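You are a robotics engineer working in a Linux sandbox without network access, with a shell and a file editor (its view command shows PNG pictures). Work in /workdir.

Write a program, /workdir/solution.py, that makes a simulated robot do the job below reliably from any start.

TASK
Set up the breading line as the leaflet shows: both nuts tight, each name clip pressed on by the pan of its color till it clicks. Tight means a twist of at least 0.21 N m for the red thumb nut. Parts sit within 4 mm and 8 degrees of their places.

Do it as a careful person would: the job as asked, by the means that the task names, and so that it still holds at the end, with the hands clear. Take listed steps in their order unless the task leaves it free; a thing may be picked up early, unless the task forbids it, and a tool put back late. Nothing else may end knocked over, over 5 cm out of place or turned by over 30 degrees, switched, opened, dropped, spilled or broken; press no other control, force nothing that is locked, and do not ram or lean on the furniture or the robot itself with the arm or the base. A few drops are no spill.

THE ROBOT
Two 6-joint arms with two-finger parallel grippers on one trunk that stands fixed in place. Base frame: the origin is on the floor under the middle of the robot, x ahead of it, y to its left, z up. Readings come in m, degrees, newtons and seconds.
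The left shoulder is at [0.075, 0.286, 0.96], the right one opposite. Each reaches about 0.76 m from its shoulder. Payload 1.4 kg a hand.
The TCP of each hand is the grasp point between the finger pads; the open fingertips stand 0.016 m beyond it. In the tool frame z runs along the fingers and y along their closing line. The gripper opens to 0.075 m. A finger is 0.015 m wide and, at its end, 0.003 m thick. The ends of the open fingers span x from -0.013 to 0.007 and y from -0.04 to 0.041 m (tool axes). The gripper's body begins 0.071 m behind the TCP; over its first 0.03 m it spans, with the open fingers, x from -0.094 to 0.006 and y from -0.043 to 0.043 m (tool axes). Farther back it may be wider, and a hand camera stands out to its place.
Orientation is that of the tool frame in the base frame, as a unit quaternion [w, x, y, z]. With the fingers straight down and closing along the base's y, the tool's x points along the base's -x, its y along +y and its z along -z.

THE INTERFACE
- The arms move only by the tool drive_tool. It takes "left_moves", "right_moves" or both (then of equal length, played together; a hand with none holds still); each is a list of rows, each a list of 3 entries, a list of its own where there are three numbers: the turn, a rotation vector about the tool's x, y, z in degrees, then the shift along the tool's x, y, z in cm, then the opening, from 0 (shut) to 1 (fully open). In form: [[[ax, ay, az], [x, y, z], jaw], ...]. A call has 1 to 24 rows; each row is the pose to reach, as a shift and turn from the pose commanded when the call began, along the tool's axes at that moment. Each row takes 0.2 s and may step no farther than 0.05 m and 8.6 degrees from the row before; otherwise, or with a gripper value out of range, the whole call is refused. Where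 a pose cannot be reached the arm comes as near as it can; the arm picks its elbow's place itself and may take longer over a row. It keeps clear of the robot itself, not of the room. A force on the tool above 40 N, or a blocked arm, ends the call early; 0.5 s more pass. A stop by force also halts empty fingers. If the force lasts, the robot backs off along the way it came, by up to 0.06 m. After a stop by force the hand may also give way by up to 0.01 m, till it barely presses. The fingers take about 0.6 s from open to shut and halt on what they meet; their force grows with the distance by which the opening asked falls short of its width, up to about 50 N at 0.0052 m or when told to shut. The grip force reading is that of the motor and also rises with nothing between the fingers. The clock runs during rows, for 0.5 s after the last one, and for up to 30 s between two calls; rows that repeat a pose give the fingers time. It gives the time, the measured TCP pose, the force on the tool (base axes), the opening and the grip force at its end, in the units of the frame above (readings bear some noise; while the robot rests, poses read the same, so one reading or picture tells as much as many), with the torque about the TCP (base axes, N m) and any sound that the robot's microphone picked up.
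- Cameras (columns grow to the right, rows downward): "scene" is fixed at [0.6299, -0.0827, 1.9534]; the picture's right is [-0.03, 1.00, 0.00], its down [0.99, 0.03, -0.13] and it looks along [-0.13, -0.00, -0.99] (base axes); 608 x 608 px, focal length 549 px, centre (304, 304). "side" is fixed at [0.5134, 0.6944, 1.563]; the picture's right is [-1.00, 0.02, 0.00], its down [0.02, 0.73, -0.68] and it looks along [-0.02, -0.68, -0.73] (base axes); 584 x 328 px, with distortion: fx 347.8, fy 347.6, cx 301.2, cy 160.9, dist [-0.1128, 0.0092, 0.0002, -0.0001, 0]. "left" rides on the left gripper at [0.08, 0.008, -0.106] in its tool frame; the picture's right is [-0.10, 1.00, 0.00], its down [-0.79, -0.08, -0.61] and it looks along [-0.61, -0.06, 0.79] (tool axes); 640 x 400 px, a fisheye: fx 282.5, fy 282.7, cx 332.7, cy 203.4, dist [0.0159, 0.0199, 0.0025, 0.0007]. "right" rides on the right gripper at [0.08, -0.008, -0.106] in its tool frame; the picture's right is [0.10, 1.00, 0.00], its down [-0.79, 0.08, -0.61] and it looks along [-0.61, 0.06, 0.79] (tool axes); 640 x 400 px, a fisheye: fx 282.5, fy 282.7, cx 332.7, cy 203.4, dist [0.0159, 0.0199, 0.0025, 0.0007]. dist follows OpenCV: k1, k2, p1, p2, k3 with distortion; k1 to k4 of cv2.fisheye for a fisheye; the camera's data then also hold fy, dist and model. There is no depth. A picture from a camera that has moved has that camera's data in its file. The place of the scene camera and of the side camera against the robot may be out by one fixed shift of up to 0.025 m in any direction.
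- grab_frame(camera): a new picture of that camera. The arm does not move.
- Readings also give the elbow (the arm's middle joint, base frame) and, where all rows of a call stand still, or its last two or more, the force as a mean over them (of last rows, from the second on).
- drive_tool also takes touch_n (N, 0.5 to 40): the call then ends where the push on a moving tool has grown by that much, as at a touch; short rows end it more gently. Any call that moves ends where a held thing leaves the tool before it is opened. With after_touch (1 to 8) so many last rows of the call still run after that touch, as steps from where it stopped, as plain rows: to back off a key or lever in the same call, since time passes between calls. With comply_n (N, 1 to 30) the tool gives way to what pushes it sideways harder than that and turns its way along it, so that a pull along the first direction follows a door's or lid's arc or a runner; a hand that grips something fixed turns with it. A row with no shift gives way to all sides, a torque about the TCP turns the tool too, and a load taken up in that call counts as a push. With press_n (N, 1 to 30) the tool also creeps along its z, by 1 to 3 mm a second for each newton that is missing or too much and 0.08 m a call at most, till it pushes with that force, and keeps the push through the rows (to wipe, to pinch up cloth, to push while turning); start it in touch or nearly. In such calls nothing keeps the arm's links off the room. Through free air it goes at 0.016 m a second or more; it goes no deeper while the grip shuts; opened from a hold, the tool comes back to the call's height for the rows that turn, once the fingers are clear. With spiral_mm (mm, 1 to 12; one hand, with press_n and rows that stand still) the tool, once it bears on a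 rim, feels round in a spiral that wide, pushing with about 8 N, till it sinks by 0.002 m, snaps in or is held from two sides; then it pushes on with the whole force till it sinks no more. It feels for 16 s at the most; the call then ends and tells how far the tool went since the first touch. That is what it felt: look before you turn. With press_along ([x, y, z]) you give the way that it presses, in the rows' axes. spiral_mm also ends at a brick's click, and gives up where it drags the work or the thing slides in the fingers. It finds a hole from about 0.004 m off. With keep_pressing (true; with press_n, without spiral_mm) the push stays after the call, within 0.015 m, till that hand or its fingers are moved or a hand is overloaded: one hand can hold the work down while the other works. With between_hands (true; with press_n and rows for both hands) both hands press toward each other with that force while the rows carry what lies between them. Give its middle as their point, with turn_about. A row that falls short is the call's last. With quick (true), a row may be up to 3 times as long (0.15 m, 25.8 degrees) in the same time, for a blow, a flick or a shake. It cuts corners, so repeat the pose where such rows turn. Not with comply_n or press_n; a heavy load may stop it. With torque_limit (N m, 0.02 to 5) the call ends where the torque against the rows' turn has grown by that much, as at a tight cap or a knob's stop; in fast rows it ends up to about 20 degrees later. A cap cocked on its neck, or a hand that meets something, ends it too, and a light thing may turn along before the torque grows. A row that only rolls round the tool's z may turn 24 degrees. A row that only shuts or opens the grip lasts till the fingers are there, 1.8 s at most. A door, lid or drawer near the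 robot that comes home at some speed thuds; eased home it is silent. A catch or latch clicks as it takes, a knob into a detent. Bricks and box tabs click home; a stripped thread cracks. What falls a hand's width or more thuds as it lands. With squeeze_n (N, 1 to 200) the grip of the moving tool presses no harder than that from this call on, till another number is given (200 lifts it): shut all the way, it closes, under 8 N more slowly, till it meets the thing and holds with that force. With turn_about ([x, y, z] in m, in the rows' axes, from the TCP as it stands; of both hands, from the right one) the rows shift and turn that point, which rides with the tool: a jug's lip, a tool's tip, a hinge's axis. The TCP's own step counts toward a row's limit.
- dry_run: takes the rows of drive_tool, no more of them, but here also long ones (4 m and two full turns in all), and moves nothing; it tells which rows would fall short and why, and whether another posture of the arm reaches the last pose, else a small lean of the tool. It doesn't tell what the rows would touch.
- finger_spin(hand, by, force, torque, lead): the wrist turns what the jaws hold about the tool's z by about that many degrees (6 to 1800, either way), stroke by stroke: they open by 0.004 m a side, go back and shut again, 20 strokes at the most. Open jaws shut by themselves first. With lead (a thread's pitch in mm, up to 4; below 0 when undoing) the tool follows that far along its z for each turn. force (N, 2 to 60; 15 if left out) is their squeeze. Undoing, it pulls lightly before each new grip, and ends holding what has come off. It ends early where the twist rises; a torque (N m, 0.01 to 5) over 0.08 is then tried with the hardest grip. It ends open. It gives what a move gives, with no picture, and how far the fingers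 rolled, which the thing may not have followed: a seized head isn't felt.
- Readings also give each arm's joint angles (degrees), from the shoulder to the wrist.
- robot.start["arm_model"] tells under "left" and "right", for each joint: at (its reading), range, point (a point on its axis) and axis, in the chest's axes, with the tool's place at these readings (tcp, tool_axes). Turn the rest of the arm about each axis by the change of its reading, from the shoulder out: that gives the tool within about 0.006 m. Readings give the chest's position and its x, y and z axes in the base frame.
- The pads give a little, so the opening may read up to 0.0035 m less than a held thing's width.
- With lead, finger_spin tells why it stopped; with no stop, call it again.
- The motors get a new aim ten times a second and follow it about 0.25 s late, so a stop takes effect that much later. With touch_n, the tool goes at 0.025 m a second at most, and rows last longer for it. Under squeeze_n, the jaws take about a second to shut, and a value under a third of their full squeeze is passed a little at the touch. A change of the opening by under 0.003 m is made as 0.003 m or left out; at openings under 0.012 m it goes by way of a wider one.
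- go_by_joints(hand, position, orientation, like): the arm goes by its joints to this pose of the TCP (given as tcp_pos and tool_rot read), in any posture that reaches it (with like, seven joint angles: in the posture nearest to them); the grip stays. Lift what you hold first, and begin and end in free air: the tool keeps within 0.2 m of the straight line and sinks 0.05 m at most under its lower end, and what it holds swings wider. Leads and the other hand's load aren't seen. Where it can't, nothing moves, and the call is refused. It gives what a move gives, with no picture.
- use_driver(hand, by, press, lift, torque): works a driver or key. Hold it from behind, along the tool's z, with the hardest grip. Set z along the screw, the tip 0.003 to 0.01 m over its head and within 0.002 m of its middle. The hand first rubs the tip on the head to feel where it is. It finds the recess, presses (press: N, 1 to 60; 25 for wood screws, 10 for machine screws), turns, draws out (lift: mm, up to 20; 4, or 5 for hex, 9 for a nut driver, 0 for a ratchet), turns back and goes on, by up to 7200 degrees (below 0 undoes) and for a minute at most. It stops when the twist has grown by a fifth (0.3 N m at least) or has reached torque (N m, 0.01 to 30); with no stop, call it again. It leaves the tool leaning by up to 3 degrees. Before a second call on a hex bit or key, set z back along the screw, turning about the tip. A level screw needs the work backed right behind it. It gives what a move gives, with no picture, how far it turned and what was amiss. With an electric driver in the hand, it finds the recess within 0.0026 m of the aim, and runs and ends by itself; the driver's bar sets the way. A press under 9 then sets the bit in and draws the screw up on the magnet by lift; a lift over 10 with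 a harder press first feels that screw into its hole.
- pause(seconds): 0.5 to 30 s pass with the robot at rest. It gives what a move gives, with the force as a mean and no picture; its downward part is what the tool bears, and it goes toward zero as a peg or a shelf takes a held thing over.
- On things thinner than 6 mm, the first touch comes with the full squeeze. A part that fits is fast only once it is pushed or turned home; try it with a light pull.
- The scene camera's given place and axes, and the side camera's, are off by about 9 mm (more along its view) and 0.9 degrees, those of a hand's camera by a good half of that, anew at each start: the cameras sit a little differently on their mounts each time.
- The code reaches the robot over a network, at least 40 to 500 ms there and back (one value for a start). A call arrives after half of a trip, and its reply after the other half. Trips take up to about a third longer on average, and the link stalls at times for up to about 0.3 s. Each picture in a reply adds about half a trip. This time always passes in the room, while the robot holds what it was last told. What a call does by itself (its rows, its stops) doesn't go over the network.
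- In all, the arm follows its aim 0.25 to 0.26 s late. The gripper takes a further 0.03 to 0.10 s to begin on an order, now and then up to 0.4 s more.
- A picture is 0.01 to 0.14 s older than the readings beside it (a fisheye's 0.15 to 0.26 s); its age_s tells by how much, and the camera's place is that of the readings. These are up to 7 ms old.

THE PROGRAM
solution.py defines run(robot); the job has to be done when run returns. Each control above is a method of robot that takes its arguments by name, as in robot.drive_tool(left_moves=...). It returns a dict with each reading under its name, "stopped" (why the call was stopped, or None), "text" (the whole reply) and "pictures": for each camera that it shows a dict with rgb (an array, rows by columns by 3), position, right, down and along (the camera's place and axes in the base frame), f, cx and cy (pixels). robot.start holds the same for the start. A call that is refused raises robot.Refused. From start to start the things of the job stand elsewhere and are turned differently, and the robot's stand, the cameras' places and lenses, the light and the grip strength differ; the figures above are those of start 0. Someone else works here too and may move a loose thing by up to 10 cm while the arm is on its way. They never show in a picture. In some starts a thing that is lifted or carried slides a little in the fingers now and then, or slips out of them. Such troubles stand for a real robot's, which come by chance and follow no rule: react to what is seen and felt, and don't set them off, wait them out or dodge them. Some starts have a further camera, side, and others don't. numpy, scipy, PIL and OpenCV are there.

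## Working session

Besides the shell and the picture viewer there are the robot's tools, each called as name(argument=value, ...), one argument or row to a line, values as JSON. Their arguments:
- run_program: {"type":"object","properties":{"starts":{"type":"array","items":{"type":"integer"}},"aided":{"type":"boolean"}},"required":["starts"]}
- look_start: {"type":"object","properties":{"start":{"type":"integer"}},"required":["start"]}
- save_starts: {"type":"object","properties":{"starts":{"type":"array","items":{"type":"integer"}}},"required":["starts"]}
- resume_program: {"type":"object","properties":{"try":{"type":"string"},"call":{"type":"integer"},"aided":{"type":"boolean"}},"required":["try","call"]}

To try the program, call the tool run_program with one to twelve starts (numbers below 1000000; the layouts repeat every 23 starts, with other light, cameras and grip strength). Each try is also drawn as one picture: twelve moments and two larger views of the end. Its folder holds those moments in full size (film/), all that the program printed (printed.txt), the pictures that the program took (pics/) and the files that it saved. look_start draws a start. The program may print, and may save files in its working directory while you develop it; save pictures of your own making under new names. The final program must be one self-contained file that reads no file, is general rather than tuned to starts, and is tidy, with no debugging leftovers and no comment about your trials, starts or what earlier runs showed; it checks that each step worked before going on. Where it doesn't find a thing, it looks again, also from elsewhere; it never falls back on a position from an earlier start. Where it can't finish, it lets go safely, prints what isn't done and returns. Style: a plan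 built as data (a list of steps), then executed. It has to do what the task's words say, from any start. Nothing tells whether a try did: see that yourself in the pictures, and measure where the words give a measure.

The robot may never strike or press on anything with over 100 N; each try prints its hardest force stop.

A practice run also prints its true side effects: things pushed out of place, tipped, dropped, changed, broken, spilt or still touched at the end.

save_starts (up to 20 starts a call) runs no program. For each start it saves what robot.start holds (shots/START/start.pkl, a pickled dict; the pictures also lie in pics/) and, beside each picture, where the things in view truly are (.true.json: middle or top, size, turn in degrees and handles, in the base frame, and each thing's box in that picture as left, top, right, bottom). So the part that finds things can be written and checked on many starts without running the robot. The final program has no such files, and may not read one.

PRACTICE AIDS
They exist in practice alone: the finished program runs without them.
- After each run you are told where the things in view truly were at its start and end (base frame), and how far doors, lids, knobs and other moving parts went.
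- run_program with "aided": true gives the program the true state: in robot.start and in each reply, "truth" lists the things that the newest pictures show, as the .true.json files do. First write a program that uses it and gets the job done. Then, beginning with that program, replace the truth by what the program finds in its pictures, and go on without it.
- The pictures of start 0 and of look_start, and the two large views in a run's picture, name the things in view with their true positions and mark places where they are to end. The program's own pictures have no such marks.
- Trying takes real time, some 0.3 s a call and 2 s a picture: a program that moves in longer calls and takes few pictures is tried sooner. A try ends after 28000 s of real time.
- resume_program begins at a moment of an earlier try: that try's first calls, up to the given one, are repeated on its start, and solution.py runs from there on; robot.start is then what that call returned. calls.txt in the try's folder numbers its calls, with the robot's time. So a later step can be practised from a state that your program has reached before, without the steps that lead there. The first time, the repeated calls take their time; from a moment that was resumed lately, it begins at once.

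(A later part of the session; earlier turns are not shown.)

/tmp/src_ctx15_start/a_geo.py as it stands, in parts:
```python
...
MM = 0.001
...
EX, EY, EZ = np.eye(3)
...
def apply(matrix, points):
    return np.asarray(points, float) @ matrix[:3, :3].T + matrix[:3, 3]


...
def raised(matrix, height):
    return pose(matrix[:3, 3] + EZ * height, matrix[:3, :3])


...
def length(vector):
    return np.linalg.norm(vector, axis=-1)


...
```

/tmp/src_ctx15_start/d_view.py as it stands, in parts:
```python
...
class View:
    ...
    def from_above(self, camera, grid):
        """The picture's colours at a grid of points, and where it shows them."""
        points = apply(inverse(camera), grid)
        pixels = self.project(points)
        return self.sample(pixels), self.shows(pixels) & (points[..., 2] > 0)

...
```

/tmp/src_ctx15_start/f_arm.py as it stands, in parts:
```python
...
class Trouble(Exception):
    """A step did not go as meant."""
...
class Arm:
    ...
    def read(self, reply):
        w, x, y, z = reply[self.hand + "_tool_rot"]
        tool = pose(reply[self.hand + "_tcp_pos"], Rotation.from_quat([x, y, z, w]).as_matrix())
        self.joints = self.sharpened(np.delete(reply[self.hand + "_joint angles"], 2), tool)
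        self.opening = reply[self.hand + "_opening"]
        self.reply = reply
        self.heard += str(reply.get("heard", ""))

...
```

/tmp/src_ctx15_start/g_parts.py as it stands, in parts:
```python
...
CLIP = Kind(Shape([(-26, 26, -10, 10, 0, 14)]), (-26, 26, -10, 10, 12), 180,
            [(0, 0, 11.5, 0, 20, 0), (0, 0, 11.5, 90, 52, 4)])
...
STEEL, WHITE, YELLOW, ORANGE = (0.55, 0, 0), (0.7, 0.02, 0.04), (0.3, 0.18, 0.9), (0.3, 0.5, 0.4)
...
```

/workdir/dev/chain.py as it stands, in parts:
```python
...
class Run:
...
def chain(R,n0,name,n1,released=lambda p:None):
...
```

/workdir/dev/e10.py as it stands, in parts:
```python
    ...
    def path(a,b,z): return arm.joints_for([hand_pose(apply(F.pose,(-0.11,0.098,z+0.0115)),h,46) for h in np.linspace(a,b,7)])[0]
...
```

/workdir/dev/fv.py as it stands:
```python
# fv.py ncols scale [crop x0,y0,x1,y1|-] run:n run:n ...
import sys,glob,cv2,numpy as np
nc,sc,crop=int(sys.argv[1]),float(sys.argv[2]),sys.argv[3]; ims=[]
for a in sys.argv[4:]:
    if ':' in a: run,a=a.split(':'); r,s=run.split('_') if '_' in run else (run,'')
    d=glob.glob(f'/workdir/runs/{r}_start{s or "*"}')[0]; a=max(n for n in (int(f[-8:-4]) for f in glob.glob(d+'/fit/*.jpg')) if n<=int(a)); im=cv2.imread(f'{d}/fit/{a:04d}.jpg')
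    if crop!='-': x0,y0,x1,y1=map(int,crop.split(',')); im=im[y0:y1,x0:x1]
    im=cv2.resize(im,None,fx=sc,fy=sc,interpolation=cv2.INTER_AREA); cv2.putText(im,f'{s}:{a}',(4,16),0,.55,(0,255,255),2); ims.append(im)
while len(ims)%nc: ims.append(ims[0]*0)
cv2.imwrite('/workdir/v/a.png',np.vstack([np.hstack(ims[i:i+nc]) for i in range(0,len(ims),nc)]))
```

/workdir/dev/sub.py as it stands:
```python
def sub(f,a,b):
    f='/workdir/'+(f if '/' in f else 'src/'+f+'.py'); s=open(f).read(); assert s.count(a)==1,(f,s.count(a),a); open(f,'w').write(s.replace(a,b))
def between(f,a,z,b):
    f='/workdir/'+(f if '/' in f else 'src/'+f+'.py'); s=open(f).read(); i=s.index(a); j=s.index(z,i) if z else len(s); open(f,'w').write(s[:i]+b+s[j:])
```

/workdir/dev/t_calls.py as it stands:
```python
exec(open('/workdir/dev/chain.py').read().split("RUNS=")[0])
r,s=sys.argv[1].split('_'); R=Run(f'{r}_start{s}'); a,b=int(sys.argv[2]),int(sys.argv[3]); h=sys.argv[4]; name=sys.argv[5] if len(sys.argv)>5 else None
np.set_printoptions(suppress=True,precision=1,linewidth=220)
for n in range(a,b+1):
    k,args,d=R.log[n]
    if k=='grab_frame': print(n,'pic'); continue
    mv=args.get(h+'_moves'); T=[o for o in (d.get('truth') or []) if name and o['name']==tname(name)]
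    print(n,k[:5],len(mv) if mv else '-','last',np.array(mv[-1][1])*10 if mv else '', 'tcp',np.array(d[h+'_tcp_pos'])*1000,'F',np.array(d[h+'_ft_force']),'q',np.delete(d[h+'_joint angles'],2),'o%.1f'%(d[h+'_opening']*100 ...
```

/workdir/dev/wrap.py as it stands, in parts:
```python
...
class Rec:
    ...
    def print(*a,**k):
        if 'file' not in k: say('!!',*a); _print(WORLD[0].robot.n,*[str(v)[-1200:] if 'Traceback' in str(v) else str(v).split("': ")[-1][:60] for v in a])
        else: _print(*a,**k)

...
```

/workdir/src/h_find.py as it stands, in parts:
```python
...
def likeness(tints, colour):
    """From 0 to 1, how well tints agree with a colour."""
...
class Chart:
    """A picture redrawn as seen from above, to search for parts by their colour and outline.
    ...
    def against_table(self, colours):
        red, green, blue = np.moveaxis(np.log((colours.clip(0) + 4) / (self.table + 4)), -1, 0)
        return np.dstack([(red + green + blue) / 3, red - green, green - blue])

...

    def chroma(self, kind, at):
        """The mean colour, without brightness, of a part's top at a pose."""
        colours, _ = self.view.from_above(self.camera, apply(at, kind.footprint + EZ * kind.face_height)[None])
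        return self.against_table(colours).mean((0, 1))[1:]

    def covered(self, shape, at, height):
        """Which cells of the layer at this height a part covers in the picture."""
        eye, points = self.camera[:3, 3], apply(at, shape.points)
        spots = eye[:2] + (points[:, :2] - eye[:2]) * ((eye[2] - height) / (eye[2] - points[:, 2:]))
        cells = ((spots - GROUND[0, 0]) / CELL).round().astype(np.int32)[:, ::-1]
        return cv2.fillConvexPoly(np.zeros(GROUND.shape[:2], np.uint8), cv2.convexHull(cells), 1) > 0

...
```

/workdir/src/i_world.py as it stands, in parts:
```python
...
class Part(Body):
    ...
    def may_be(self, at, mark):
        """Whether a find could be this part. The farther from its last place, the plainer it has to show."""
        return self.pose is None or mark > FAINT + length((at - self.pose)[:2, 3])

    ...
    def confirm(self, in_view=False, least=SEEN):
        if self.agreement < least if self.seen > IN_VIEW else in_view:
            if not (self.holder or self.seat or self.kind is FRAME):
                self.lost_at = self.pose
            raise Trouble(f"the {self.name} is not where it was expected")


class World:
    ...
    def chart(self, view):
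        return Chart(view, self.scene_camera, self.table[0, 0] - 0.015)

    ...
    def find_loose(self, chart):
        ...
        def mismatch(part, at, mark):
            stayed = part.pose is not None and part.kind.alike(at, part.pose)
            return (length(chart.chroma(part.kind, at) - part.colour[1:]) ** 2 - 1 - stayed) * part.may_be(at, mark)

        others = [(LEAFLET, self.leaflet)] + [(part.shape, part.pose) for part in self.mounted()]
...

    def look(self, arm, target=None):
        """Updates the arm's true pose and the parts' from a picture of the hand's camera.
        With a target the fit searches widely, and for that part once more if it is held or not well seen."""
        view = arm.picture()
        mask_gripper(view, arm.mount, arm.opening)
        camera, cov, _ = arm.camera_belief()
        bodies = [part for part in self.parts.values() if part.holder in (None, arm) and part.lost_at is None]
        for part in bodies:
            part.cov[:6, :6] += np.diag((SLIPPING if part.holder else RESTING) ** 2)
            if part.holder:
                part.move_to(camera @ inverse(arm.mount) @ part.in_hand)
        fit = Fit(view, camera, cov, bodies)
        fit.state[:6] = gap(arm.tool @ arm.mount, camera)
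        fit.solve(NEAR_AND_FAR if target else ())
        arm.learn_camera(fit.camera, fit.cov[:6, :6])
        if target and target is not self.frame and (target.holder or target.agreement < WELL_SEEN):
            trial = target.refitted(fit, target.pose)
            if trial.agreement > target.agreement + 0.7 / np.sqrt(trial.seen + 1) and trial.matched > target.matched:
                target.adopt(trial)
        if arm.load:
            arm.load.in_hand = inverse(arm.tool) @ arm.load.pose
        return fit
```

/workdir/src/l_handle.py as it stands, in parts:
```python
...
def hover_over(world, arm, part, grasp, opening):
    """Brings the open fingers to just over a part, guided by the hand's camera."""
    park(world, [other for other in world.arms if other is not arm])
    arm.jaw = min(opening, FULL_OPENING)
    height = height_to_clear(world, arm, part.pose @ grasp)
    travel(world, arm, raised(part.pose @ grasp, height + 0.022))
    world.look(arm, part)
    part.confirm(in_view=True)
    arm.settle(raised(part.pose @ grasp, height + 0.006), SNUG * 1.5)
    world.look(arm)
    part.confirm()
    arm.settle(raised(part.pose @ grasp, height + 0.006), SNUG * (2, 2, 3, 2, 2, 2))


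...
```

```bash
cd /workdir && for s in 345 350 351 360 362; do echo == $s; grep -n -B3 "!! STOP\|out of reach" runs/056_start$s/trace.txt | grep -v "^--" | cut -c1-200 | grep -v "Trouble in.*stopped in" ; done | head -70
```

```text
== 345
322-             look 970 [-0.8 -2.5 -1.6 -0.  -0.3 -0.1] frame 0.00/0 yellow pan 0.49/259
323-             look 982 [0. 0. 0. 0. 0. 0.] frame 0.00/0 yellow pan 0.54/243
324- 982 2418s   pick -> open 8.5 off [ 0.5  0.9  1.5 -3.8 -1.3 -0.6] 0.54/243
325:!! STOP 983 stopped in row 16 (left hand): the held thing left the tool; the commanded pose is now the
== 350
267-             look 672 [-2.7 -3.5  1.6 -0.1 -0.1 -0.2] frame 0.56/579 nut 1 0.69/51
268-             look 676 [-1.1 -2.5  0.9 -0.3 -0.2 -0.3] frame 0.55/591 nut 1 0.69/53
269-             look 678 [-0.3 -1.6  0.5 -0.2 -0.2 -0.3] frame 0.50/586 nut 1 0.66/57
270:!! STOP 681 stopped in row 18 (left hand): the held thing left the tool; the commanded pose is now the
275-             look 691 [ 0.3 -3.1 -0.5 -0.5 -0.1 -0.5] frame 0.54/556 nut 1 0.73/55
276-             look 698 [ 0.4 -2.  -0.5 -0.5 -0.1 -0.3] frame 0.55/568 nut 1 0.72/55
277-             look 701 [ 0.8 -1.4 -0.4 -0.4 -0.1 -0.2] frame 0.51/550 nut 1 0.72/55
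278:!! STOP 704 stopped in row 18 (left hand): the held thing left the tool; the commanded pose is now the
307- 796 2230s stroke right T 0.21 o26.9 TRUE(110 98 z69 yaw-4 tilt0)
308- 800 2244s stroke right T 0.17 o27.1 TRUE(110 98 z69 yaw-58 tilt0)
309- 804 2258s stroke right T 0.08 o26.6 TRUE(110 98 z69 yaw-110 tilt0)
310:!! STOP 807 stopped in row 1 (right hand): the held thing left the tool; the commanded pose is now the
== 351
252- 723 2055s stroke right T 0.09 o26.9 TRUE(110 99 z64 yaw148 tilt0)
253- 729 2074s stroke right T 0.07 o26.9 TRUE(110 99 z64 yaw58 tilt0)
254- 735 2094s stroke right T 0.43 o26.6 TRUE(110 99 z64 yaw19 tilt0)
255:!! STOP 741 stopped in row 4 (right hand): the held thing left the tool; the commanded pose is now the
== 360
421-             look 1093 [0.3 0.2 0.2 0.1 0.  0.1] frame 0.00/0 sifting grid 0.73/467
422-             look 1100 [ 0.4  0.7 -0.2  0.1  0.   0.1] frame 0.00/0 sifting grid 0.72/432
423-1100 2840s   pick -> open 3.0 off [-0.1  0.4 -1.2  0.3 -0.1  0.2] 0.72/432
424:!! Trouble in 'lay the grids in their pans': the right arm was stopped: out of reach
== 362
82-             look 165 [ 1.6 -1.2  1.   0.2 -0.7 -0.1] frame 0.60/465 frame 0.60/465
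83-             look 169 [ 1.5 -1.2  0.9  0.2 -0.6 -0.1] frame 0.57/432 frame 0.57/432
84-             look 171 [ 1.8 -0.8  0.5  0.1 -0.5 -0.2] frame 0.59/370 frame 0.59/370
85:!! Trouble in 'bring the frame within reach': the left arm was stopped: out of reach
```

```bash
cd /workdir && export OMP_NUM_THREADS=1 OPENBLAS_NUM_THREADS=1 && python - <<'E'
exec(open('/workdir/dev/sub.py').read())
between('h_find','    def chroma(self, kind, at):','    def covered(self, shape, at, height):','''    def tints_at(self, points):
        return self.against_table(self.view.from_above(self.camera, points[None])[0])[0]

''')
sub('i_world','''            return (length(chart.chroma(part.kind, at) - part.colour[1:]) ** 2 - 1 - stayed) * part.may_be(at, mark)
''','''            tint = chart.tints_at(apply(raised(at, part.kind.face_height), part.kind.footprint)).mean(0)
            return (length((tint - part.colour)[1:]) ** 2 - 1 - stayed) * part.may_be(at, mark)
''')
sub('i_world','''    def look(self, arm, target=None):''','''    def check_name(self, clip, fit):
        """Tells a clip by its colour from close by, where its sides show and glare misleads less."""
        inside = np.vstack([0.8 * CLIP.footprint + EZ * height * MM for height in (3, 7, 11)])
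        tints = Chart(fit.view, fit.camera).tints_at(apply(clip.pose, inside))
        other = max((part for part in self.parts.values() if part.kind is CLIP),
                    key=lambda part: 0.06 if part.colour is WHITE else likeness(tints, part.colour).mean())
        if other is not clip and not other.seat:
            (clip.name, clip.colour), (other.name, other.colour) = (other.name, other.colour), (clip.name, clip.colour)
            self.parts.update({clip.name: clip, other.name: other})
            raise Trouble(f"the {clip.name} had been taken for the {other.name}")

    def look(self, arm, target=None):''')
sub('l_handle','''    world.look(arm, part)
    part.confirm(in_view=True)
''','''    fit = world.look(arm, part)
    part.confirm(in_view=True)
    if part.kind is CLIP:
        world.check_name(part, fit)
''')
E
cat > dev/t_x.py <<'E'
exec(open('/workdir/dev/chain.py').read())
for t in ('056_start360','056_start362'):
    R=Run(t)
    for n,(name,k,r) in R.log.items():
        if 'out of reach' in r['text']:
            h='left' if 'left_moves' in k else 'right'
            print(t,n,name,len(k.get(h+'_moves',[])),[l[:420] for l in r['text'].split('\n') if 'out of reach' in l]); 
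            for m in (n-2,n-1,n): print('   ',m,R.log[m][2].get(h+'_joint angles'),R.log[m][2].get(h+'_tcp_pos'),R.log[m][2].get(h+'_ft_force'))
E
python dev/t_x.py; sed -n '78,104p' runs/056_start362/trace.txt | grep -v " look " | cut -c1-170
```

```text
056_start360 1102 drive_tool 20 ['right hand out of reach, approached as far as the arm can: row 9 (row 9: joint 4 at its end (1 is at the shoulder); short by 0.029 m and 2.0 degrees)']
    1100 None None None
    1101 [22.1, 61.6, 0.0, 21.2, 81.9, 103.5, 36.4] [0.5444, -0.1175, 0.933] [-6.1, -2.2, -1.8]
    1102 [49.6, 62.2, 0.0, 19.8, 84.8, 109.0, 51.3] [0.4114, 0.0792, 0.934] [-2.0, -2.7, -0.7]
056_start362 204 drive_tool 5 ["left hand out of reach, approached as far as the arm can: row 3 (row 3: the arm would meet the robot's body; short by 0.004 m and 1.0 degrees)"]
    202 [34.0, 17.8, 0.0, 126.9, 29.4, 78.8, -49.8] [0.2994, 0.1391, 0.8007] [18.1, 2.1, 0.3]
    203 [34.3, 17.4, 0.0, 127.5, 28.9, 78.7, -49.4] [0.297, 0.1386, 0.8008] [19.4, 2.3, 1.7]
    204 [34.8, 17.1, 0.0, 128.0, 28.7, 78.8, -48.8] [0.2938, 0.1379, 0.8005] [16.5, 3.5, 1.5]
 158  422s let_go guard (-52.5 60.2 z69.1 yaw90.3 tilt0.3) 0.55/158 TRUE(-55 60 z58 yaw90 tilt0)
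 162  427s   let_go -> guard (-52.4 61.4 z57.9 yaw90.4 tilt0.1) 0.56/181 TRUE(-56 60 z58 yaw90 tilt0)
 162  427s tow_frame left p10 h12 from 0.606 0.204 -94 to 0.377 0.175 -87
!! Trouble in 'bring the frame within reach': the left arm was stopped: out of reach
 205  513s recover 
 211  527s   recover -> 0.87 0.89 0.85 0.79 0.75 0.80 0.82 0.88 0.91 0.88 0.81 0.82 0.82
 211  527s tow_frame left p28 h17 from 0.387 0.176 -87 to 0.377 0.160 -91
 233  578s   tow_frame -> 0.379 0.165 -89.8 0.63 TRUE 0.393 0.154 -90
 235  586s   look_down_on -> 
!! Trouble in 'set the splash guard on its studs': the guard is not where it was expected
 235  586s recover 
 241  605s hunt guard
 242  605s    lay guard (-36 120 z38 yaw26 tilt0)
 245  623s   look_down_on -> 
 245  623s    lay guard (-41 105 z97 yaw26 tilt1)
 247  635s   look_down_on -> 
```

```bash
cd /workdir && for p in "346 in the way" "353 in the way" "354 bridge 2 is not" "354 starch clip cannot" "358 egg clip is not"; do set -- $p; s=$1; shift; echo "== $s"; grep -B9 -A7 "$*" runs/056_start$s/trace.txt | cut -c1-150 | sed 's/^ *look \([0-9]*\) \[.*\] /  L\1 /' | awk '/^  L/{printf "%s;",$0; nl=1; next} {if(nl)print ""; nl=0; print}'; echo; done
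```

```text
== 346
 265  610s move nut 1 left p35 h11 t0 cost 6.9 seat
  L270 frame 0.63/532 nut 1 0.70/47;  L272 frame 0.63/506 nut 1 0.71/51;  L275 frame 0.63/343 nut 1 0.68/45;  L278 frame 0.65/421 nut 1 0.69/39;
 278  643s   pick -> open 26.7 off [-0.7  0.3  0.3  0.1  0.   0. ] 0.69/39
  L280 frame 0.68/492 nut 1 0.65/39;  L286 frame 0.26/575 nut 1 0.58/39;  L292 frame 0.35/579 nut 1 0.58/39;
!! Trouble in 'set the thumb nuts on the studs': something is in the way of the left hand
 295  684s recover 
  L297 frame 0.61/463 nut 1 0.70/39;  L299 frame 0.66/411 nut 1 0.66/39;
 299  694s   close_in -> nut 1 (-205.6 37.0 z9.9 yaw88.6 tilt0.7) 0.66/39 TRUE(-205 38 z9 yaw-134 tilt1)
 300  696s let_go nut 1 (-205.6 37.0 z9.9 yaw88.6 tilt0.7) 0.66/39 TRUE(-202 39 z3 yaw-134 tilt0)
  L304 frame 0.59/476 nut 1 0.65/55;
 304  702s   let_go -> nut 1 (-203.6 36.7 z0.7 yaw88.9 tilt0.3) 0.65/55 TRUE(-202 39 z0 yaw-134 tilt0)

== 353
  L943 frame 0.71/424 yellow pan 0.74/187;
 943 2423s   close_in -> yellow pan (0.6 1.1 z62.1 yaw180.0 tilt0.7) 0.74/187 TRUE(0 -1 z60 yaw-180 tilt1)
  L946 frame 0.69/461 yellow pan 0.73/162;
 946 2429s let_go yellow pan (1.1 -0.3 z22.1 yaw179.7 tilt0.2) 0.73/162 TRUE(1 -3 z21 yaw-180 tilt0)
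  L950 frame 0.68/453 yellow pan 0.78/214;
 950 2436s   let_go -> yellow pan (-0.4 0.9 z11.1 yaw-179.9 tilt0.1) 0.78/214 TRUE(0 -1 z11 yaw-180 tilt0)
 950 2436s move draining grid right p20 h2 t0 cost 1.4 seat
  L955 frame 0.86/51 draining grid 0.69/398;  L959 frame 0.84/53 draining grid 0.67/378;
!! Trouble in 'lay the grids in their pans': something is in the way of the right hand
 962 2473s recover 
 968 2485s   recover -> 0.76 0.74 0.81 0.79 0.90 0.83 0.86 0.69
 968 2485s move draining grid right p28 h0 t0 cost 1.8 seat
  L971 frame 0.00/0 draining grid 0.69/467;  L973 frame 0.00/0 draining grid 0.65/485;  L976 frame 0.00/0 draining grid 0.61/558;  L980 frame 0.00/0 draining grid 0.61/528;
== 354
  L1119 frame 0.56/153 bridge 2 0.66/109;
1119 3115s   close_in -> bridge 2 (284.3 -27.2 z11.9 yaw150.3 tilt0.6) 0.66/109 TRUE(283 -28 z7 yaw150 tilt2)
1120 3118s let_go bridge 2 (284.3 -27.2 z11.9 yaw150.3 tilt0.6) 0.66/109 TRUE(283 -28 z0 yaw150 tilt1)
  L1124 frame 0.60/152 bridge 2 0.64/124;
1124 3124s   let_go -> bridge 2 (284.3 -27.6 z1.4 yaw150.3 tilt0.5) 0.64/124 TRUE(283 -28 z0 yaw150 tilt0)
1124 3124s move bridge 2 left p35 h0 t0 cost 6.0 seat
  L1129 frame 0.56/82 bridge 2 0.57/124;  L1133 frame 0.59/75 bridge 2 0.56/132;  L1141 frame 0.40/98 bridge 2 0.30/103;
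!! Trouble in 'set the drip bridges over the joints': the bridge 2 is not where it was expected
1141 3172s recover 
1148 3191s hunt bridge 2
1149 3191s    lay bridge 2 (284 -28 z16 yaw151 tilt0)
  L1151 frame 0.69/328 bridge 2 0.30/103;
1151 3202s   look_down_on -> wh:0.85/110:3,-0,0 ye:0.81/78:1,0,0 or:0.74/58:0,1,0 gu:0.65/38:1,-0,1 si:0.52/83:3,-0,1 dr:0.53/95:2,0,0 br:0.60/62:0,0,
1151 3202s    lay bridge 2 (287 -25 z15 yaw150 tilt0)
1151 3202s   hunt -> bridge 2 (287 -25 z15 yaw150 tilt0) TRUE(286 -25 z15 yaw150 tilt0)

== 354
1450 3843s let_go egg clip (-0.6 -97.0 z59.5 yaw0.2 tilt2.3) 0.67/40 TRUE(-1 -98 z58 yaw-180 tilt0)
  L1454 frame 0.58/77 egg clip 0.57/62;
1454 3849s   let_go -> egg clip (-1.0 -96.3 z57.5 yaw-0.8 tilt0.2) 0.57/62 TRUE(-1 -98 z58 yaw-180 tilt0)
1454 3849s move starch clip left p-12 h1 t0 cost 4.8 seat
  L1459 frame 0.81/92 starch clip 0.69/66;  L1462 frame 0.81/86 starch clip 0.68/73;  L1464 frame 0.85/73 starch clip 0.69/80;  L1467 frame 0.83/86 starch clip 0.93/54;
1467 3883s   pick -> open 51.1 off [ 0.2 -1.7 10.7 19.2  0.4  0.3] 0.93/54
!! Trouble in 'press the name clips on': the starch clip cannot be put down the way it is held
1467 3883s recover 
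  L1469 frame 0.53/172 starch clip 0.93/54;  L1471 frame 0.56/171 starch clip 0.93/54;
1471 3892s   close_in -> starch clip (-201.3 10.5 z10.6 yaw-90.0 tilt0.6) 0.93/54 TRUE(-198 10 z19 yaw-90 tilt19)
1472 3895s let_go starch clip (-201.3 10.5 z10.6 yaw-90.0 tilt0.6) 0.93/54 TRUE(-196 5 z8 yaw-90 tilt20)
  L1476 frame 0.60/171 starch clip 0.56/61;
1476 3901s   let_go -> starch clip (-206.4 0.9 z-0.2 yaw-83.7 tilt0.4) 0.56/61 TRUE(-186 3 z0 yaw-84 tilt0)

== 358
1304 3166s   close_in -> crumbs clip (104.1 -97.8 z67.8 yaw179.3 tilt1.0) 0.77/37 TRUE(104 -98 z67 yaw0 tilt1)
  L1306 frame 0.58/74 crumbs clip 0.70/37;
!! SND 1310 ['heard: snap']
1311 3180s   press_home -> True [-1.6, -0.3, 1.6]
1311 3180s let_go crumbs clip (105.8 -98.1 z59.7 yaw179.4 tilt2.0) 0.70/37 TRUE(105 -98 z58 yaw0 tilt0)
  L1315 frame 0.66/92 crumbs clip 0.74/72;
1315 3184s   let_go -> crumbs clip (105.4 -97.6 z58.2 yaw179.0 tilt0.3) 0.74/72 TRUE(105 -98 z58 yaw0 tilt0)
1315 3184s move egg clip left p0 h0 t0 cost 0.5 seat
  L1319 frame 0.97/57 egg clip 0.22/68;
!! Trouble in 'press the name clips on': the egg clip is not where it was expected
1319 3200s recover 
1324 3210s hunt egg clip
1325 3210s    lay egg clip (-284 -29 z6 yaw177 tilt0)
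  L1327 frame 0.80/265 egg clip 0.22/68;
1327 3218s   look_down_on -> wh:0.91/77:1,0,0 ye:0.85/58:1,0,0 or:0.70/85:1,1,0 gu:0.83/64:1,-0,0 si:0.60/279:2,-0,1 dr:0.70/96:0,-0,0 br:0.81/66:2,0,
1327 3218s    lay egg clip (-285 -30 z6 yaw179 tilt0)
1327 3218s   hunt -> egg clip (-285 -30 z6 yaw179 tilt0) TRUE(-284 -33 z7 yaw179 tilt0)
```

```bash
cd /workdir && for p in "347 starch clip does not" "358 nut 1 does not"; do set -- $p; s=$1; shift; echo "== $s"; n=$(grep -n "$*" runs/056_start$s/trace.txt | cut -d: -f1); sed -n "$((n-85)),$((n+40))p" runs/056_start$s/trace.txt | grep -v " look " | cut -c1-140 | sed 's/^ *[0-9]* *[0-9]*s *//; s/close_in -> [a-z]* [a-z0-9]* //; s/next_offset -> /NO/' | awk '/^\(/{printf "%s  ",$0; next} {print}' ; done; python dev/fv.py 3 0.42 - 056_346:280 056_346:286 056_346:292; python dev/t_calls.py 056_346 279 294 left "red thumb nut" 2>&1 | cut -c1-150
```

```text
== 347
NO[1.5 0. ] after [0.  0.  4.7] TRUE(-1 -98 z63 yaw-180 tilt1)
(2.4 -96.7 z68.1 yaw-0.3 tilt1.6) 0.84/36 TRUE(2 -96 z68 yaw179 tilt1)  !! SND 1337 ['heard: snap']
press_home -> True [-3.4, 1.2, 0.8]
let_go egg clip (0.5 -98.2 z60.0 yaw-0.3 tilt2.3) 0.87/36 TRUE(-0 -97 z58 yaw179 tilt1)
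let_go -> egg clip (0.8 -97.6 z58.0 yaw0.1 tilt0.5) 0.90/73 TRUE(-0 -97 z58 yaw179 tilt0)
move starch clip left p35 h0 t0 cost 2.8 seat
pick -> open 19.3 off [-0.4 -0.1  1.   0.6 -0.4 -0.1] 0.54/30
(-104.2 -96.4 z67.2 yaw-179.8 tilt0.7) 0.69/31 TRUE(-108 -95 z68 yaw-1 tilt1)  NO[2. 0.] after [0. 0. 5.] TRUE(-108 -96 z64 yaw-1 tilt1)
(-102.7 -95.4 z69.8 yaw-179.8 tilt0.8) 0.61/31 TRUE(-108 -94 z71 yaw-1 tilt1)  NO[ 3.5 -0.5] after [2.  0.  4.8] TRUE(-108 -96 z64 yaw-1 tilt2)
(-101.0 -97.6 z66.1 yaw179.3 tilt0.5) 0.68/32 TRUE(-106 -96 z67 yaw-2 tilt2)  press_home -> False [-2.3, 0.8, -0.2]
NO[ 6.  -0.5] after [ 3.5 -0.5  2. ] TRUE(-106 -97 z59 yaw-2 tilt2)
(-98.4 -96.7 z67.2 yaw179.1 tilt0.8) 0.57/33 TRUE(-103 -95 z68 yaw-2 tilt2)  NO[ 2.  -1.5] after [ 6.  -0.5  4.2] TRUE(-103 -97 z63 yaw-2 tilt3)
(-102.3 -97.3 z68.3 yaw179.4 tilt1.7) 0.61/32 TRUE(-106 -95 z68 yaw-2 tilt4)  press_home -> False [-1.6, 0.7, 3.9]
NO[ 8.5 -1. ] after [ 2.  -1.5  0.9] TRUE(-106 -96 z59 yaw-2 tilt4)
(-95.6 -97.3 z67.5 yaw-179.6 tilt1.4) 0.63/33 TRUE(-100 -95 z68 yaw-1 tilt2)  NO[3.5 1. ] after [ 8.5 -1.   4.3] TRUE(-100 -98 z63 yaw-1 tilt3)
(-100.6 -95.7 z66.6 yaw-179.5 tilt1.0) 0.66/33 TRUE(-106 -94 z67 yaw-1 tilt2)  press_home -> False [-2.1, 0.7, 0.5]
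NO[7.5 0.5] after [3.5 1.  1.4] TRUE(-106 -96 z59 yaw-1 tilt3)
(-97.3 -96.0 z67.6 yaw179.5 tilt0.7) 0.68/33 TRUE(-102 -94 z68 yaw-2 tilt2)  NO[ 4.5 -1.5] after [7.5 0.5 3.8] TRUE(-102 -96 z63 yaw-2 tilt3)
(-99.7 -97.7 z67.5 yaw179.9 tilt2.1) 0.63/32 TRUE(-104 -96 z68 yaw-1 tilt4)  press_home -> False [-0.4, 0.9, 2.6]
NO[5.5 1. ] after [ 4.5 -1.5  2.5] TRUE(-106 -96 z59 yaw-2 tilt4)
(-98.9 -95.8 z66.5 yaw-179.8 tilt0.5) 0.44/31 TRUE(-103 -94 z66 yaw-1 tilt2)  NO[1. 1.] after [5.5 1.  5.2] TRUE(-104 -95 z63 yaw-1 tilt2)
(-103.7 -95.3 z68.4 yaw179.8 tilt1.1) 0.44/33 TRUE(-108 -93 z68 yaw-2 tilt2)  NO[-1.5  0. ] after [1.  1.  5.4] TRUE(-110 -95 z63 yaw-2 tilt3)
(-106.0 -96.7 z67.5 yaw179.4 tilt1.2) 0.47/33 TRUE(-112 -95 z67 yaw-2 tilt3)  NO[ 0.5 -1. ] after [-1.5  0.   5.1] TRUE(-112 -96 z63 yaw-2 tilt3)
!! Trouble in 'press the name clips on': the starch clip does not go onto its seat
recover 
(-215.0 174.2 z8.2 yaw-90.0 tilt0.8) 0.60/36 TRUE(-212 174 z9 yaw88 tilt1)  let_go starch clip (-215.0 174.2 z8.2 yaw-90.0 tilt0.8) 0.60/36 TRUE(-212 173 z1 yaw89 tilt1)
let_go -> starch clip (-213.8 170.9 z0.0 yaw-91.6 tilt0.2) 0.67/53 TRUE(-211 173 z0 yaw88 tilt0)
recover -> 0.69 0.73
move starch clip left p35 h0 t0 cost 6.6 seat
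pick -> open 19.1 off [-1.2 -0.   1.3  0.2  0.6 -0.1] 0.50/29
(-104.4 -96.5 z67.3 yaw179.8 tilt0.6) 0.68/31 TRUE(-108 -95 z68 yaw-1 tilt1)  NO[2.5 0. ] after [0.  0.  4.7] TRUE(-110 -96 z64 yaw-1 tilt1)
(-101.8 -95.2 z69.8 yaw-179.4 tilt0.2) 0.66/31 TRUE(-106 -93 z71 yaw-1 tilt2)  !! SND 1609 ['heard: snap']
press_home -> True [-1.8, -0.3, 0.0]
let_go starch clip (-101.1 -99.1 z59.5 yaw-179.3 tilt1.4) 0.76/31 TRUE(-106 -97 z58 yaw-1 tilt0)
let_go -> starch clip (-103.4 -98.4 z57.1 yaw179.4 tilt0.8) 0.71/40 TRUE(-106 -97 z58 yaw-1 tilt0)
move cup right p65 h0 t0 cost 14.1 spot 0.55 -0.35 0.74
pick -> open 38.5 off [-0.1 -1.  -2.5  0.2  0.9  0.1] 0.68/58
close_in -> cup (396.9 50.9 z12.5 yaw60.5 tilt0.5) 0.66/58 TRUE(398 46 z9 yaw-100 tilt0)
== 358
(-109.9 99.2 z81.3 yaw74.5 tilt0.3) 0.65/33 TRUE(-109 101 z80 yaw-37 tilt0)  held_fast -> True nut 2 (-110.6 97.6 z73.0 yaw74.4 tilt0.6) 0.66/36 TRUE(-109 99 z71 yaw-36 tilt0)
let_go nut 2 (-110.6 97.6 z73.0 yaw74.4 tilt0.6) 0.66/36 TRUE(-109 99 z71 yaw-36 tilt0)
let_go -> nut 2 (-109.4 97.9 z72.1 yaw75.0 tilt0.2) 0.69/59 TRUE(-109 99 z71 yaw-36 tilt0)
move nut 1 right p28 h11 t0 cost 0.9 seat
pick -> open 26.0 off [ 0.8 -0.3  0.9  0.3  0.3  0. ] 0.64/39
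(109.8 98.4 z79.7 yaw-179.6 tilt0.8) 0.66/39 TRUE(114 98 z80 yaw120 tilt1)  NO[-2.   0.5] after [ 0.   0.  11.5] TRUE(114 97 z76 yaw120 tilt2)
(108.1 99.0 z78.4 yaw179.2 tilt0.5) 0.67/40 TRUE(112 98 z79 yaw119 tilt1)  NO[-3.5  0.5] after [-2.   0.5 10.8] TRUE(112 98 z75 yaw119 tilt1)
(106.3 99.3 z80.0 yaw180.0 tilt0.4) 0.61/39 TRUE(111 99 z81 yaw120 tilt1)  NO[-4.   1.5] after [-3.5  0.5 10.6] TRUE(112 97 z75 yaw120 tilt1)
(105.9 100.0 z80.0 yaw-179.5 tilt0.5) 0.63/39 TRUE(110 100 z80 yaw120 tilt1)  NO[-3.  -0.5] after [-4.   1.5 10.4] TRUE(111 98 z75 yaw120 tilt1)
(107.0 97.9 z78.8 yaw179.2 tilt1.5) 0.66/39 TRUE(111 98 z79 yaw119 tilt1)  NO[-5.   0.5] after [-3.  -0.5 10.3] TRUE(112 97 z74 yaw119 tilt1)
(104.5 99.2 z80.1 yaw-179.7 tilt0.8) 0.64/39 TRUE(109 99 z80 yaw120 tilt1)  NO[-1.  1.] after [-5.   0.5 11.3] TRUE(110 98 z76 yaw120 tilt1)
(108.5 100.1 z79.3 yaw179.9 tilt0.4) 0.64/39 TRUE(113 100 z80 yaw119 tilt0)  NO[-1.5 -1. ] after [-1.   1.  11.2] TRUE(113 99 z76 yaw119 tilt0)
(108.0 98.0 z78.8 yaw-179.7 tilt0.7) 0.67/39 TRUE(113 98 z79 yaw120 tilt1)  NO[-2.  2.] after [-1.5 -1.  11.3] TRUE(114 96 z76 yaw120 tilt1)
(107.8 100.7 z80.0 yaw179.8 tilt0.6) 0.65/39 TRUE(113 100 z81 yaw119 tilt1)  NO[-4. -1.] after [-2.  2. 11.] TRUE(113 99 z76 yaw119 tilt1)
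(106.3 97.2 z78.4 yaw-179.9 tilt0.2) 0.67/39 TRUE(111 97 z79 yaw120 tilt0)  NO[ 0.  -1.5] after [-4.  -1.  11.1] TRUE(112 95 z76 yaw120 tilt1)
(109.8 96.5 z78.9 yaw180.0 tilt0.8) 0.66/39 TRUE(114 96 z80 yaw119 tilt0)  NO[0.5 1.5] after [ 0.  -1.5 11. ] TRUE(115 95 z76 yaw119 tilt1)
(110.5 100.7 z81.4 yaw179.0 tilt0.7) 0.67/39 TRUE(115 100 z82 yaw118 tilt1)  NO[-3.5  2.5] after [ 0.5  1.5 10.9] TRUE(116 98 z76 yaw118 tilt1)
!! Trouble in 'set the thumb nuts on the studs': the nut 1 does not go onto its seat
recover 
(375.9 5.6 z10.0 yaw46.7 tilt0.4) 0.63/39 TRUE(373 2 z11 yaw-14 tilt1)  let_go nut 1 (375.9 5.6 z10.0 yaw46.7 tilt0.4) 0.63/39 TRUE(374 -1 z0 yaw-14 tilt1)
let_go -> nut 1 (375.3 2.9 z-0.4 yaw46.5 tilt0.3) 0.58/56 TRUE(374 -1 z0 yaw-14 tilt0)
recover -> 0.80 0.81 0.80 0.67 0.71 0.81 0.76 0.84 0.85 0.79 0.77 0.79
move nut 1 right p28 h2 t0 cost 2.3 seat
pick -> open 26.8 off [ 1.9  1.   1.2 -0.  -0.2  0. ] 0.69/40
(109.7 98.8 z82.0 yaw134.7 tilt0.1) 0.65/41 TRUE(114 98 z83 yaw74 tilt0)  NO[-2.5  0.5] after [ 0.   0.  10.8] TRUE(115 97 z76 yaw74 tilt0)
(107.4 98.4 z78.6 yaw135.0 tilt1.0) 0.65/41 TRUE(112 98 z80 yaw75 tilt1)  held_fast -> True nut 1 (106.9 98.2 z70.0 yaw135.3 tilt0.9) 0.60/41 TRUE(112 97 z71 yaw75 tilt0)
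let_go nut 1 (106.9 98.2 z70.0 yaw135.3 tilt0.9) 0.60/41 TRUE(112 97 z71 yaw75 tilt0)
let_go -> nut 1 (107.3 98.0 z70.3 yaw135.1 tilt0.2) 0.72/54 TRUE(112 97 z71 yaw75 tilt0)
screw_down nut 1
stroke right T 0.07 o26.5 TRUE(112 97 z71 yaw22 tilt0)
stroke right T 0.07 o26.5 TRUE(112 97 z71 yaw-32 tilt0)
stroke right T 0.11 o26.8 TRUE(112 98 z71 yaw-87 tilt0)
stroke right T 0.03 o27.0 TRUE(112 98 z71 yaw-141 tilt0)
stroke right T 0.08 o27.0 TRUE(112 98 z71 yaw165 tilt0)
stroke right T 0.05 o26.5 TRUE(112 98 z70 yaw113 tilt0)
stroke right T 0.11 o26.5 TRUE(112 98 z70 yaw58 tilt0)
279 drive 22 last [-151.6  -65.9  -53.9] tcp [539.2 -56.5 889.3] F [ 3.5 -2.3 -1.3] q [ 34.5  69.4  19.8  60.5  76.6 -21.8] o26.7  [538. -60. 878.] 93
280 pic
281 drive 23 last [42.2 -3.4 51.2] tcp [535.5 -55.1 834.9] F [ 3.  -1.9 -0.1] q [ 34.4  62.2  46.6  40.2  75.9 -22.2] o26.7  [535. -56. 824.] 93 1 [ 5
282 drive 8 last [1.7 0.1 1.5] tcp [535.7 -54.8 834.6] F [ 2.8 -2.2  0.5] q [ 34.4  62.2  46.7  40.2  75.9 -22.3] o26.7  [535. -56. 824.] 93 1 [ 540. 
283 drive 8 last [2.4 0.2 2.1] tcp [536.1 -54.2 834.4] F [ 2.1 -2.1  0.9] q [ 34.3  62.2  46.7  40.1  75.9 -22.2] o26.7  [535. -56. 824.] 93 1 [ 540. 
284 drive 8 last [2.4 0.3 2. ] tcp [536.6 -54.5 834.2] F [ 0.9 -0.5  1.1] q [ 34.3  62.2  46.8  39.9  75.9 -22.1] o26.7  [535. -56. 824.] 93 1 [ 540. 
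285 drive 8 last [ 2.1 -0.3  2. ] tcp [537.8 -55.2 833.8] F [ 2.4 -0.7  3. ] q [ 34.3  62.   47.5  38.9  75.9 -22. ] o26.7  [537. -57. 824.] 93 1 [ 54
286 pic
287 drive 8 last [ 2.9  1.4 -1. ] tcp [538.2 -54.3 833.5] F [-0.5  0.9  0.3] q [ 33.8  60.6  50.6  36.2  74.5 -22.6] o26.7  [537. -57. 824.] 92 1 [ 54
288 drive 8 last [ 2.5 -0.3  0.3] tcp [538.1 -54.2 833.4] F [ 2.6 -1.   1.9] q [ 33.8  60.6  50.7  36.2  74.7 -22.6] o26.7  [537. -57. 824.] 92 1 [ 54
289 drive 8 last [ 2.8 -0.7  0.4] tcp [538.3 -54.  833.3] F [ 4.5 -2.6  2.9] q [ 33.8  60.5  51.   35.9  74.7 -22.6] o26.7  [537. -57. 824.] 92 1 [ 54
290 drive 8 last [ 2.  -0.  -0.1] tcp [538.1 -54.1 833.3] F [ 7.1 -4.   5.1] q [ 33.9  60.3  51.2  35.7  74.8 -22.6] o26.7  [537. -56. 824.] 92 1 [ 54
291 drive 8 last [ 1.8 -0.5 -0. ] tcp [538.3 -53.4 833.2] F [ 3.3 -2.2  3.2] q [ 33.9  60.3  51.3  35.6  74.9 -22.6] o26.7  [537. -56. 824.] 93 1 [ 54
292 pic
293 drive 8 last [ 2.7  0.4 -1.9] tcp [537.8 -50.4 833.3] F [ 2.5 -1.7  1.7] q [ 33.8  59.1  53.6  34.1  75.8 -21.1] o26.7  [537. -53. 824.] 94 1 [ 54
294 drive 7 last [ 0.8 -0.3 -0.7] tcp [537.5 -50.3 833.3] F [ 2.  -1.4  2.2] q [ 33.8  59.1  53.6  34.2  75.8 -21.1] o26.7  [537. -53. 824.] 94 1 [ 54
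```

View /workdir/v/a.png

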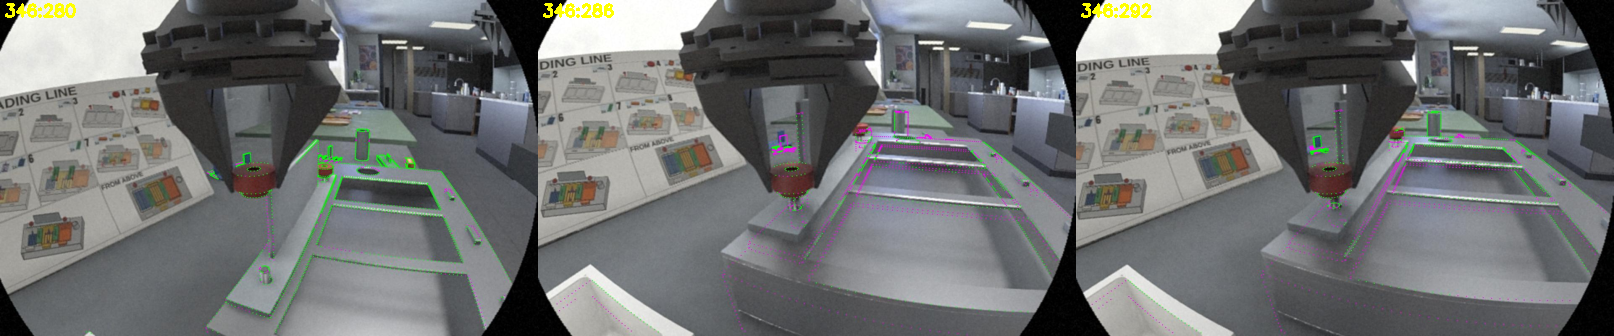

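```bash
cd /workdir && export OMP_NUM_THREADS=1 OPENBLAS_NUM_THREADS=1 && grep -h -o -H "look [0-9]* \[.*\] frame 0\.[0-3][0-9]/[0-9][0-9][0-9]" runs/05[06]_*/trace.txt | sed 's/runs.//; s/.trace.txt//; s/\[.*\]//; s/_start//' | tr '\n' ';'; echo; grep -n "press_home" runs/056_start347/trace.txt | cut -c1-60 | tr '\n' ';'; echo; n=$(grep "press_home -> False" runs/056_start347/trace.txt | head -1 | awk '{print $1}'); python dev/t_calls.py 056_347 $((n-12)) $n left "starch name clip" 2>&1 | cut -c1-175; echo; grep -h "press_home" runs/05[06]_*/trace.txt | grep -v 351 | awk '{print $5}' | sort | uniq -c; grep -c "press_home -> False" runs/05[06]_*/trace.txt | tr '\n' ' ' | sed 's/runs.//g; s/.trace.txt//g'
```

```text
050320:look 338  frame 0.37/304;056345:look 24  frame 0.36/131;056346:look 286  frame 0.26/575;056346:look 292  frame 0.35/579;056354:look 24  frame 0.38/144;056354:look 1071  frame 0.30/106;056356:look 17  frame 0.38/260;
508:1288 3471s   press_home -> True [-2.2, -1.5, 1.0];529:1338 3583s   press_home -> True [-3.4, 1.2, 0.8];554:1397 3703s   press_home -> False [-2.3, 0.8, -0.2];566:1433 3772s   press_home -> False [-1.6, 0.7, 3.9];577:1461 3826s   press_home -> False [-2.1, 0.7, 0.5];590:1502 3905s   press_home -> False [-0.4, 0.9, 2.6];636:1610 4124s   press_home -> True [-1.8, -0.3, 0.0];
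1385 drive 7 last [ 0.1 -0.2  0.6] tcp [400.6 154.1 828.6] F [ 0.7  0.2 -0.5] q [ 13.9  24.8 111.8  35.2  55.2 -76.2] o19.3  [399. 157. 815.] -92 2
1386 pic
1387 drive 8 last [11.2 -7.4 14.1] tcp [399.5 154.6 821.8] F [-1.7  0.4  0.9] q [ 13.9  25.9 111.9  34.7  55.2 -76.2] o19.3  [398. 157. 809.] -92 3
1388 pic
1389 drive 6 last [ 8.3 -5.3 -0.7] tcp [399.5 155.6 820.3] F [ 1.2 -1.4  1.5] q [ 13.8  26.1 111.9  34.7  55.4 -76.2] o19.3  [398. 157. 807.] -92 3
1390 drive 6 last [10.  -7.6  5. ] tcp [399.4 156.6 819.1] F [-0.8 -1.3  6.2] q [ 13.8  26.3 111.9  34.7  55.6 -76.3] o19.3  [398. 157. 807.] -92 3
1391 drive 6 last [ 9.8 -7.6  5.1] tcp [399.  156.7 818.4] F [0.7 0.2 8.5] q [ 13.8  26.4 112.   34.6  55.8 -76.4] o19.3  [398. 157. 807.] -92 3
1392 drive 6 last [ 9.6 -7.6  5.2] tcp [398.3 156.7 817.4] F [ 1.1 -1.2 11.9] q [ 13.9  26.5 112.1  34.5  55.8 -76.4] o19.3  [398. 157. 806.] -92 3
1393 drive 6 last [ 9.4 -7.5  5.2] tcp [397.4 156.6 816.4] F [-1.3  0.5 17. ] q [ 13.9  26.6 112.1  34.6  55.9 -76.4] o19.3  [398. 157. 806.] -92 3
1394 drive 6 last [ 9.3 -7.5  5.3] tcp [396.4 157.8 815.4] F [ 0.9 -0.6 20.2] q [ 13.9  26.6 112.3  34.6  56.  -76.5] o19.3  [398. 157. 806.] -92 3
1395 drive 6 last [ 6.8 -5.6  4. ] tcp [395.  157.7 814.2] F [ 0.8 -0.3 23.4] q [ 13.9  26.7 112.5  34.6  56.  -76.4] o19.3  [398. 157. 806.] -92 2
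1396 drive 6 last [ 6.7 -5.6  4. ] tcp [393.9 157.8 812.6] F [-1.   0.  24.2] q [ 13.9  26.9 112.5  34.6  56.1 -76.4] o19.3  [398. 157. 806.] -92 2
1397 drive 10 last [-69.1  46.2 -53.7] tcp [399.9 155.3 820.6] F [-2.3  0.8 -0.2] q [ 13.8  26.2 111.8  34.7  55.3 -76.4] o19.3  [398. 157. 807.] -92 2

     34 False
     60 True
050_start299:0 050_start302:0 050_start303:0 050_start306:0 050_start309:0 050_start313:0 050_start316:0 050_start317:0 050_start318:0 050_start319:0 050_start320:0 050_start321:0 056_start345:0 056_start346:0 056_start347:4 056_start350:0 056_start351:31 056_start353:0 056_start354:0 056_start356:0 056_start357:0 056_start358:0 056_start360:0 056_start362:0 
```

```bash
cd /workdir && export OMP_NUM_THREADS=1 OPENBLAS_NUM_THREADS=1 && cat > dev/t_x.py <<'E'
exec(open('/workdir/dev/chain.py').read())
for t in [d.split('/')[-1] for d in sorted(glob.glob('/workdir/runs/05[06]_*')) if os.path.exists(d+'/states.pkl')][int(sys.argv[1])::2]:
    R=Run(t); out=[]
    for l in R.trace:
        m=re.match(r' *(\d+) +\d+s +press_home -> (\w+)',l)
        if not m: continue
        n=int(m[1]); k=n-1; F=[]
        while R.log[k][0]!='grab_frame':
            h='left' if 'left_moves' in R.log[k][1] else 'right'; F.append(R.log[k][2][h+'_ft_force']); k-=1
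        out.append('%s%d:%.0f/%.0f'%(m[2][0],len(F),max(f[2] for f in F),max(length(np.array(f)) for f in F)))
    print(t[-3:],*out[:9]); del R
E
(python dev/t_x.py 0 > /tmp/s1.txt & python dev/t_x.py 1 > /tmp/s2.txt; wait); cat /tmp/s1.txt /tmp/s2.txt | sort | paste - - | cut -c1-200
```

```text
302 T5:18/18 T7:24/25 T4:15/15	303
306 T6:24/24 T5:20/20 T5:20/20	309 T4:16/16 T4:14/14 T6:22/22
313 T5:20/20 T5:18/18 T5:19/19	317 T5:18/18 T4:14/14 T4:14/15
318 T5:18/19 T5:21/21 T5:20/21	319 T5:20/20 T4:16/16 T3:16/16
320 T6:22/22 T5:17/18 T5:17/17	321 T5:17/17 T5:17/18 T5:19/19
345 T6:22/22 T5:19/20 T6:24/24	346 T5:19/19 T5:18/18 T6:23/23
347 T5:19/19 T6:21/21 F8:24/24 F8:26/26 F8:24/24 F8:24/24 T8:25/25	350 T5:22/22 T4:16/16 T4:15/15
351 F8:28/29 F8:29/29 F8:28/29 F8:29/29 F8:29/29 F8:27/27 F8:28/28 F8:28/28 F8:28/28	353 T5:19/19 T5:16/17 T3:12/12
354 T5:18/18 T7:24/25 T6:22/22	356 T4:15/15 T5:20/20 T5:19/19
357 T6:23/23 T5:18/18 T4:16/17	358 T6:23/23 T4:15/15 T5:19/19
360 T5:19/19 T5:20/20 T5:20/20	362 T4:17/17 T4:16/16 T5:19/19
```

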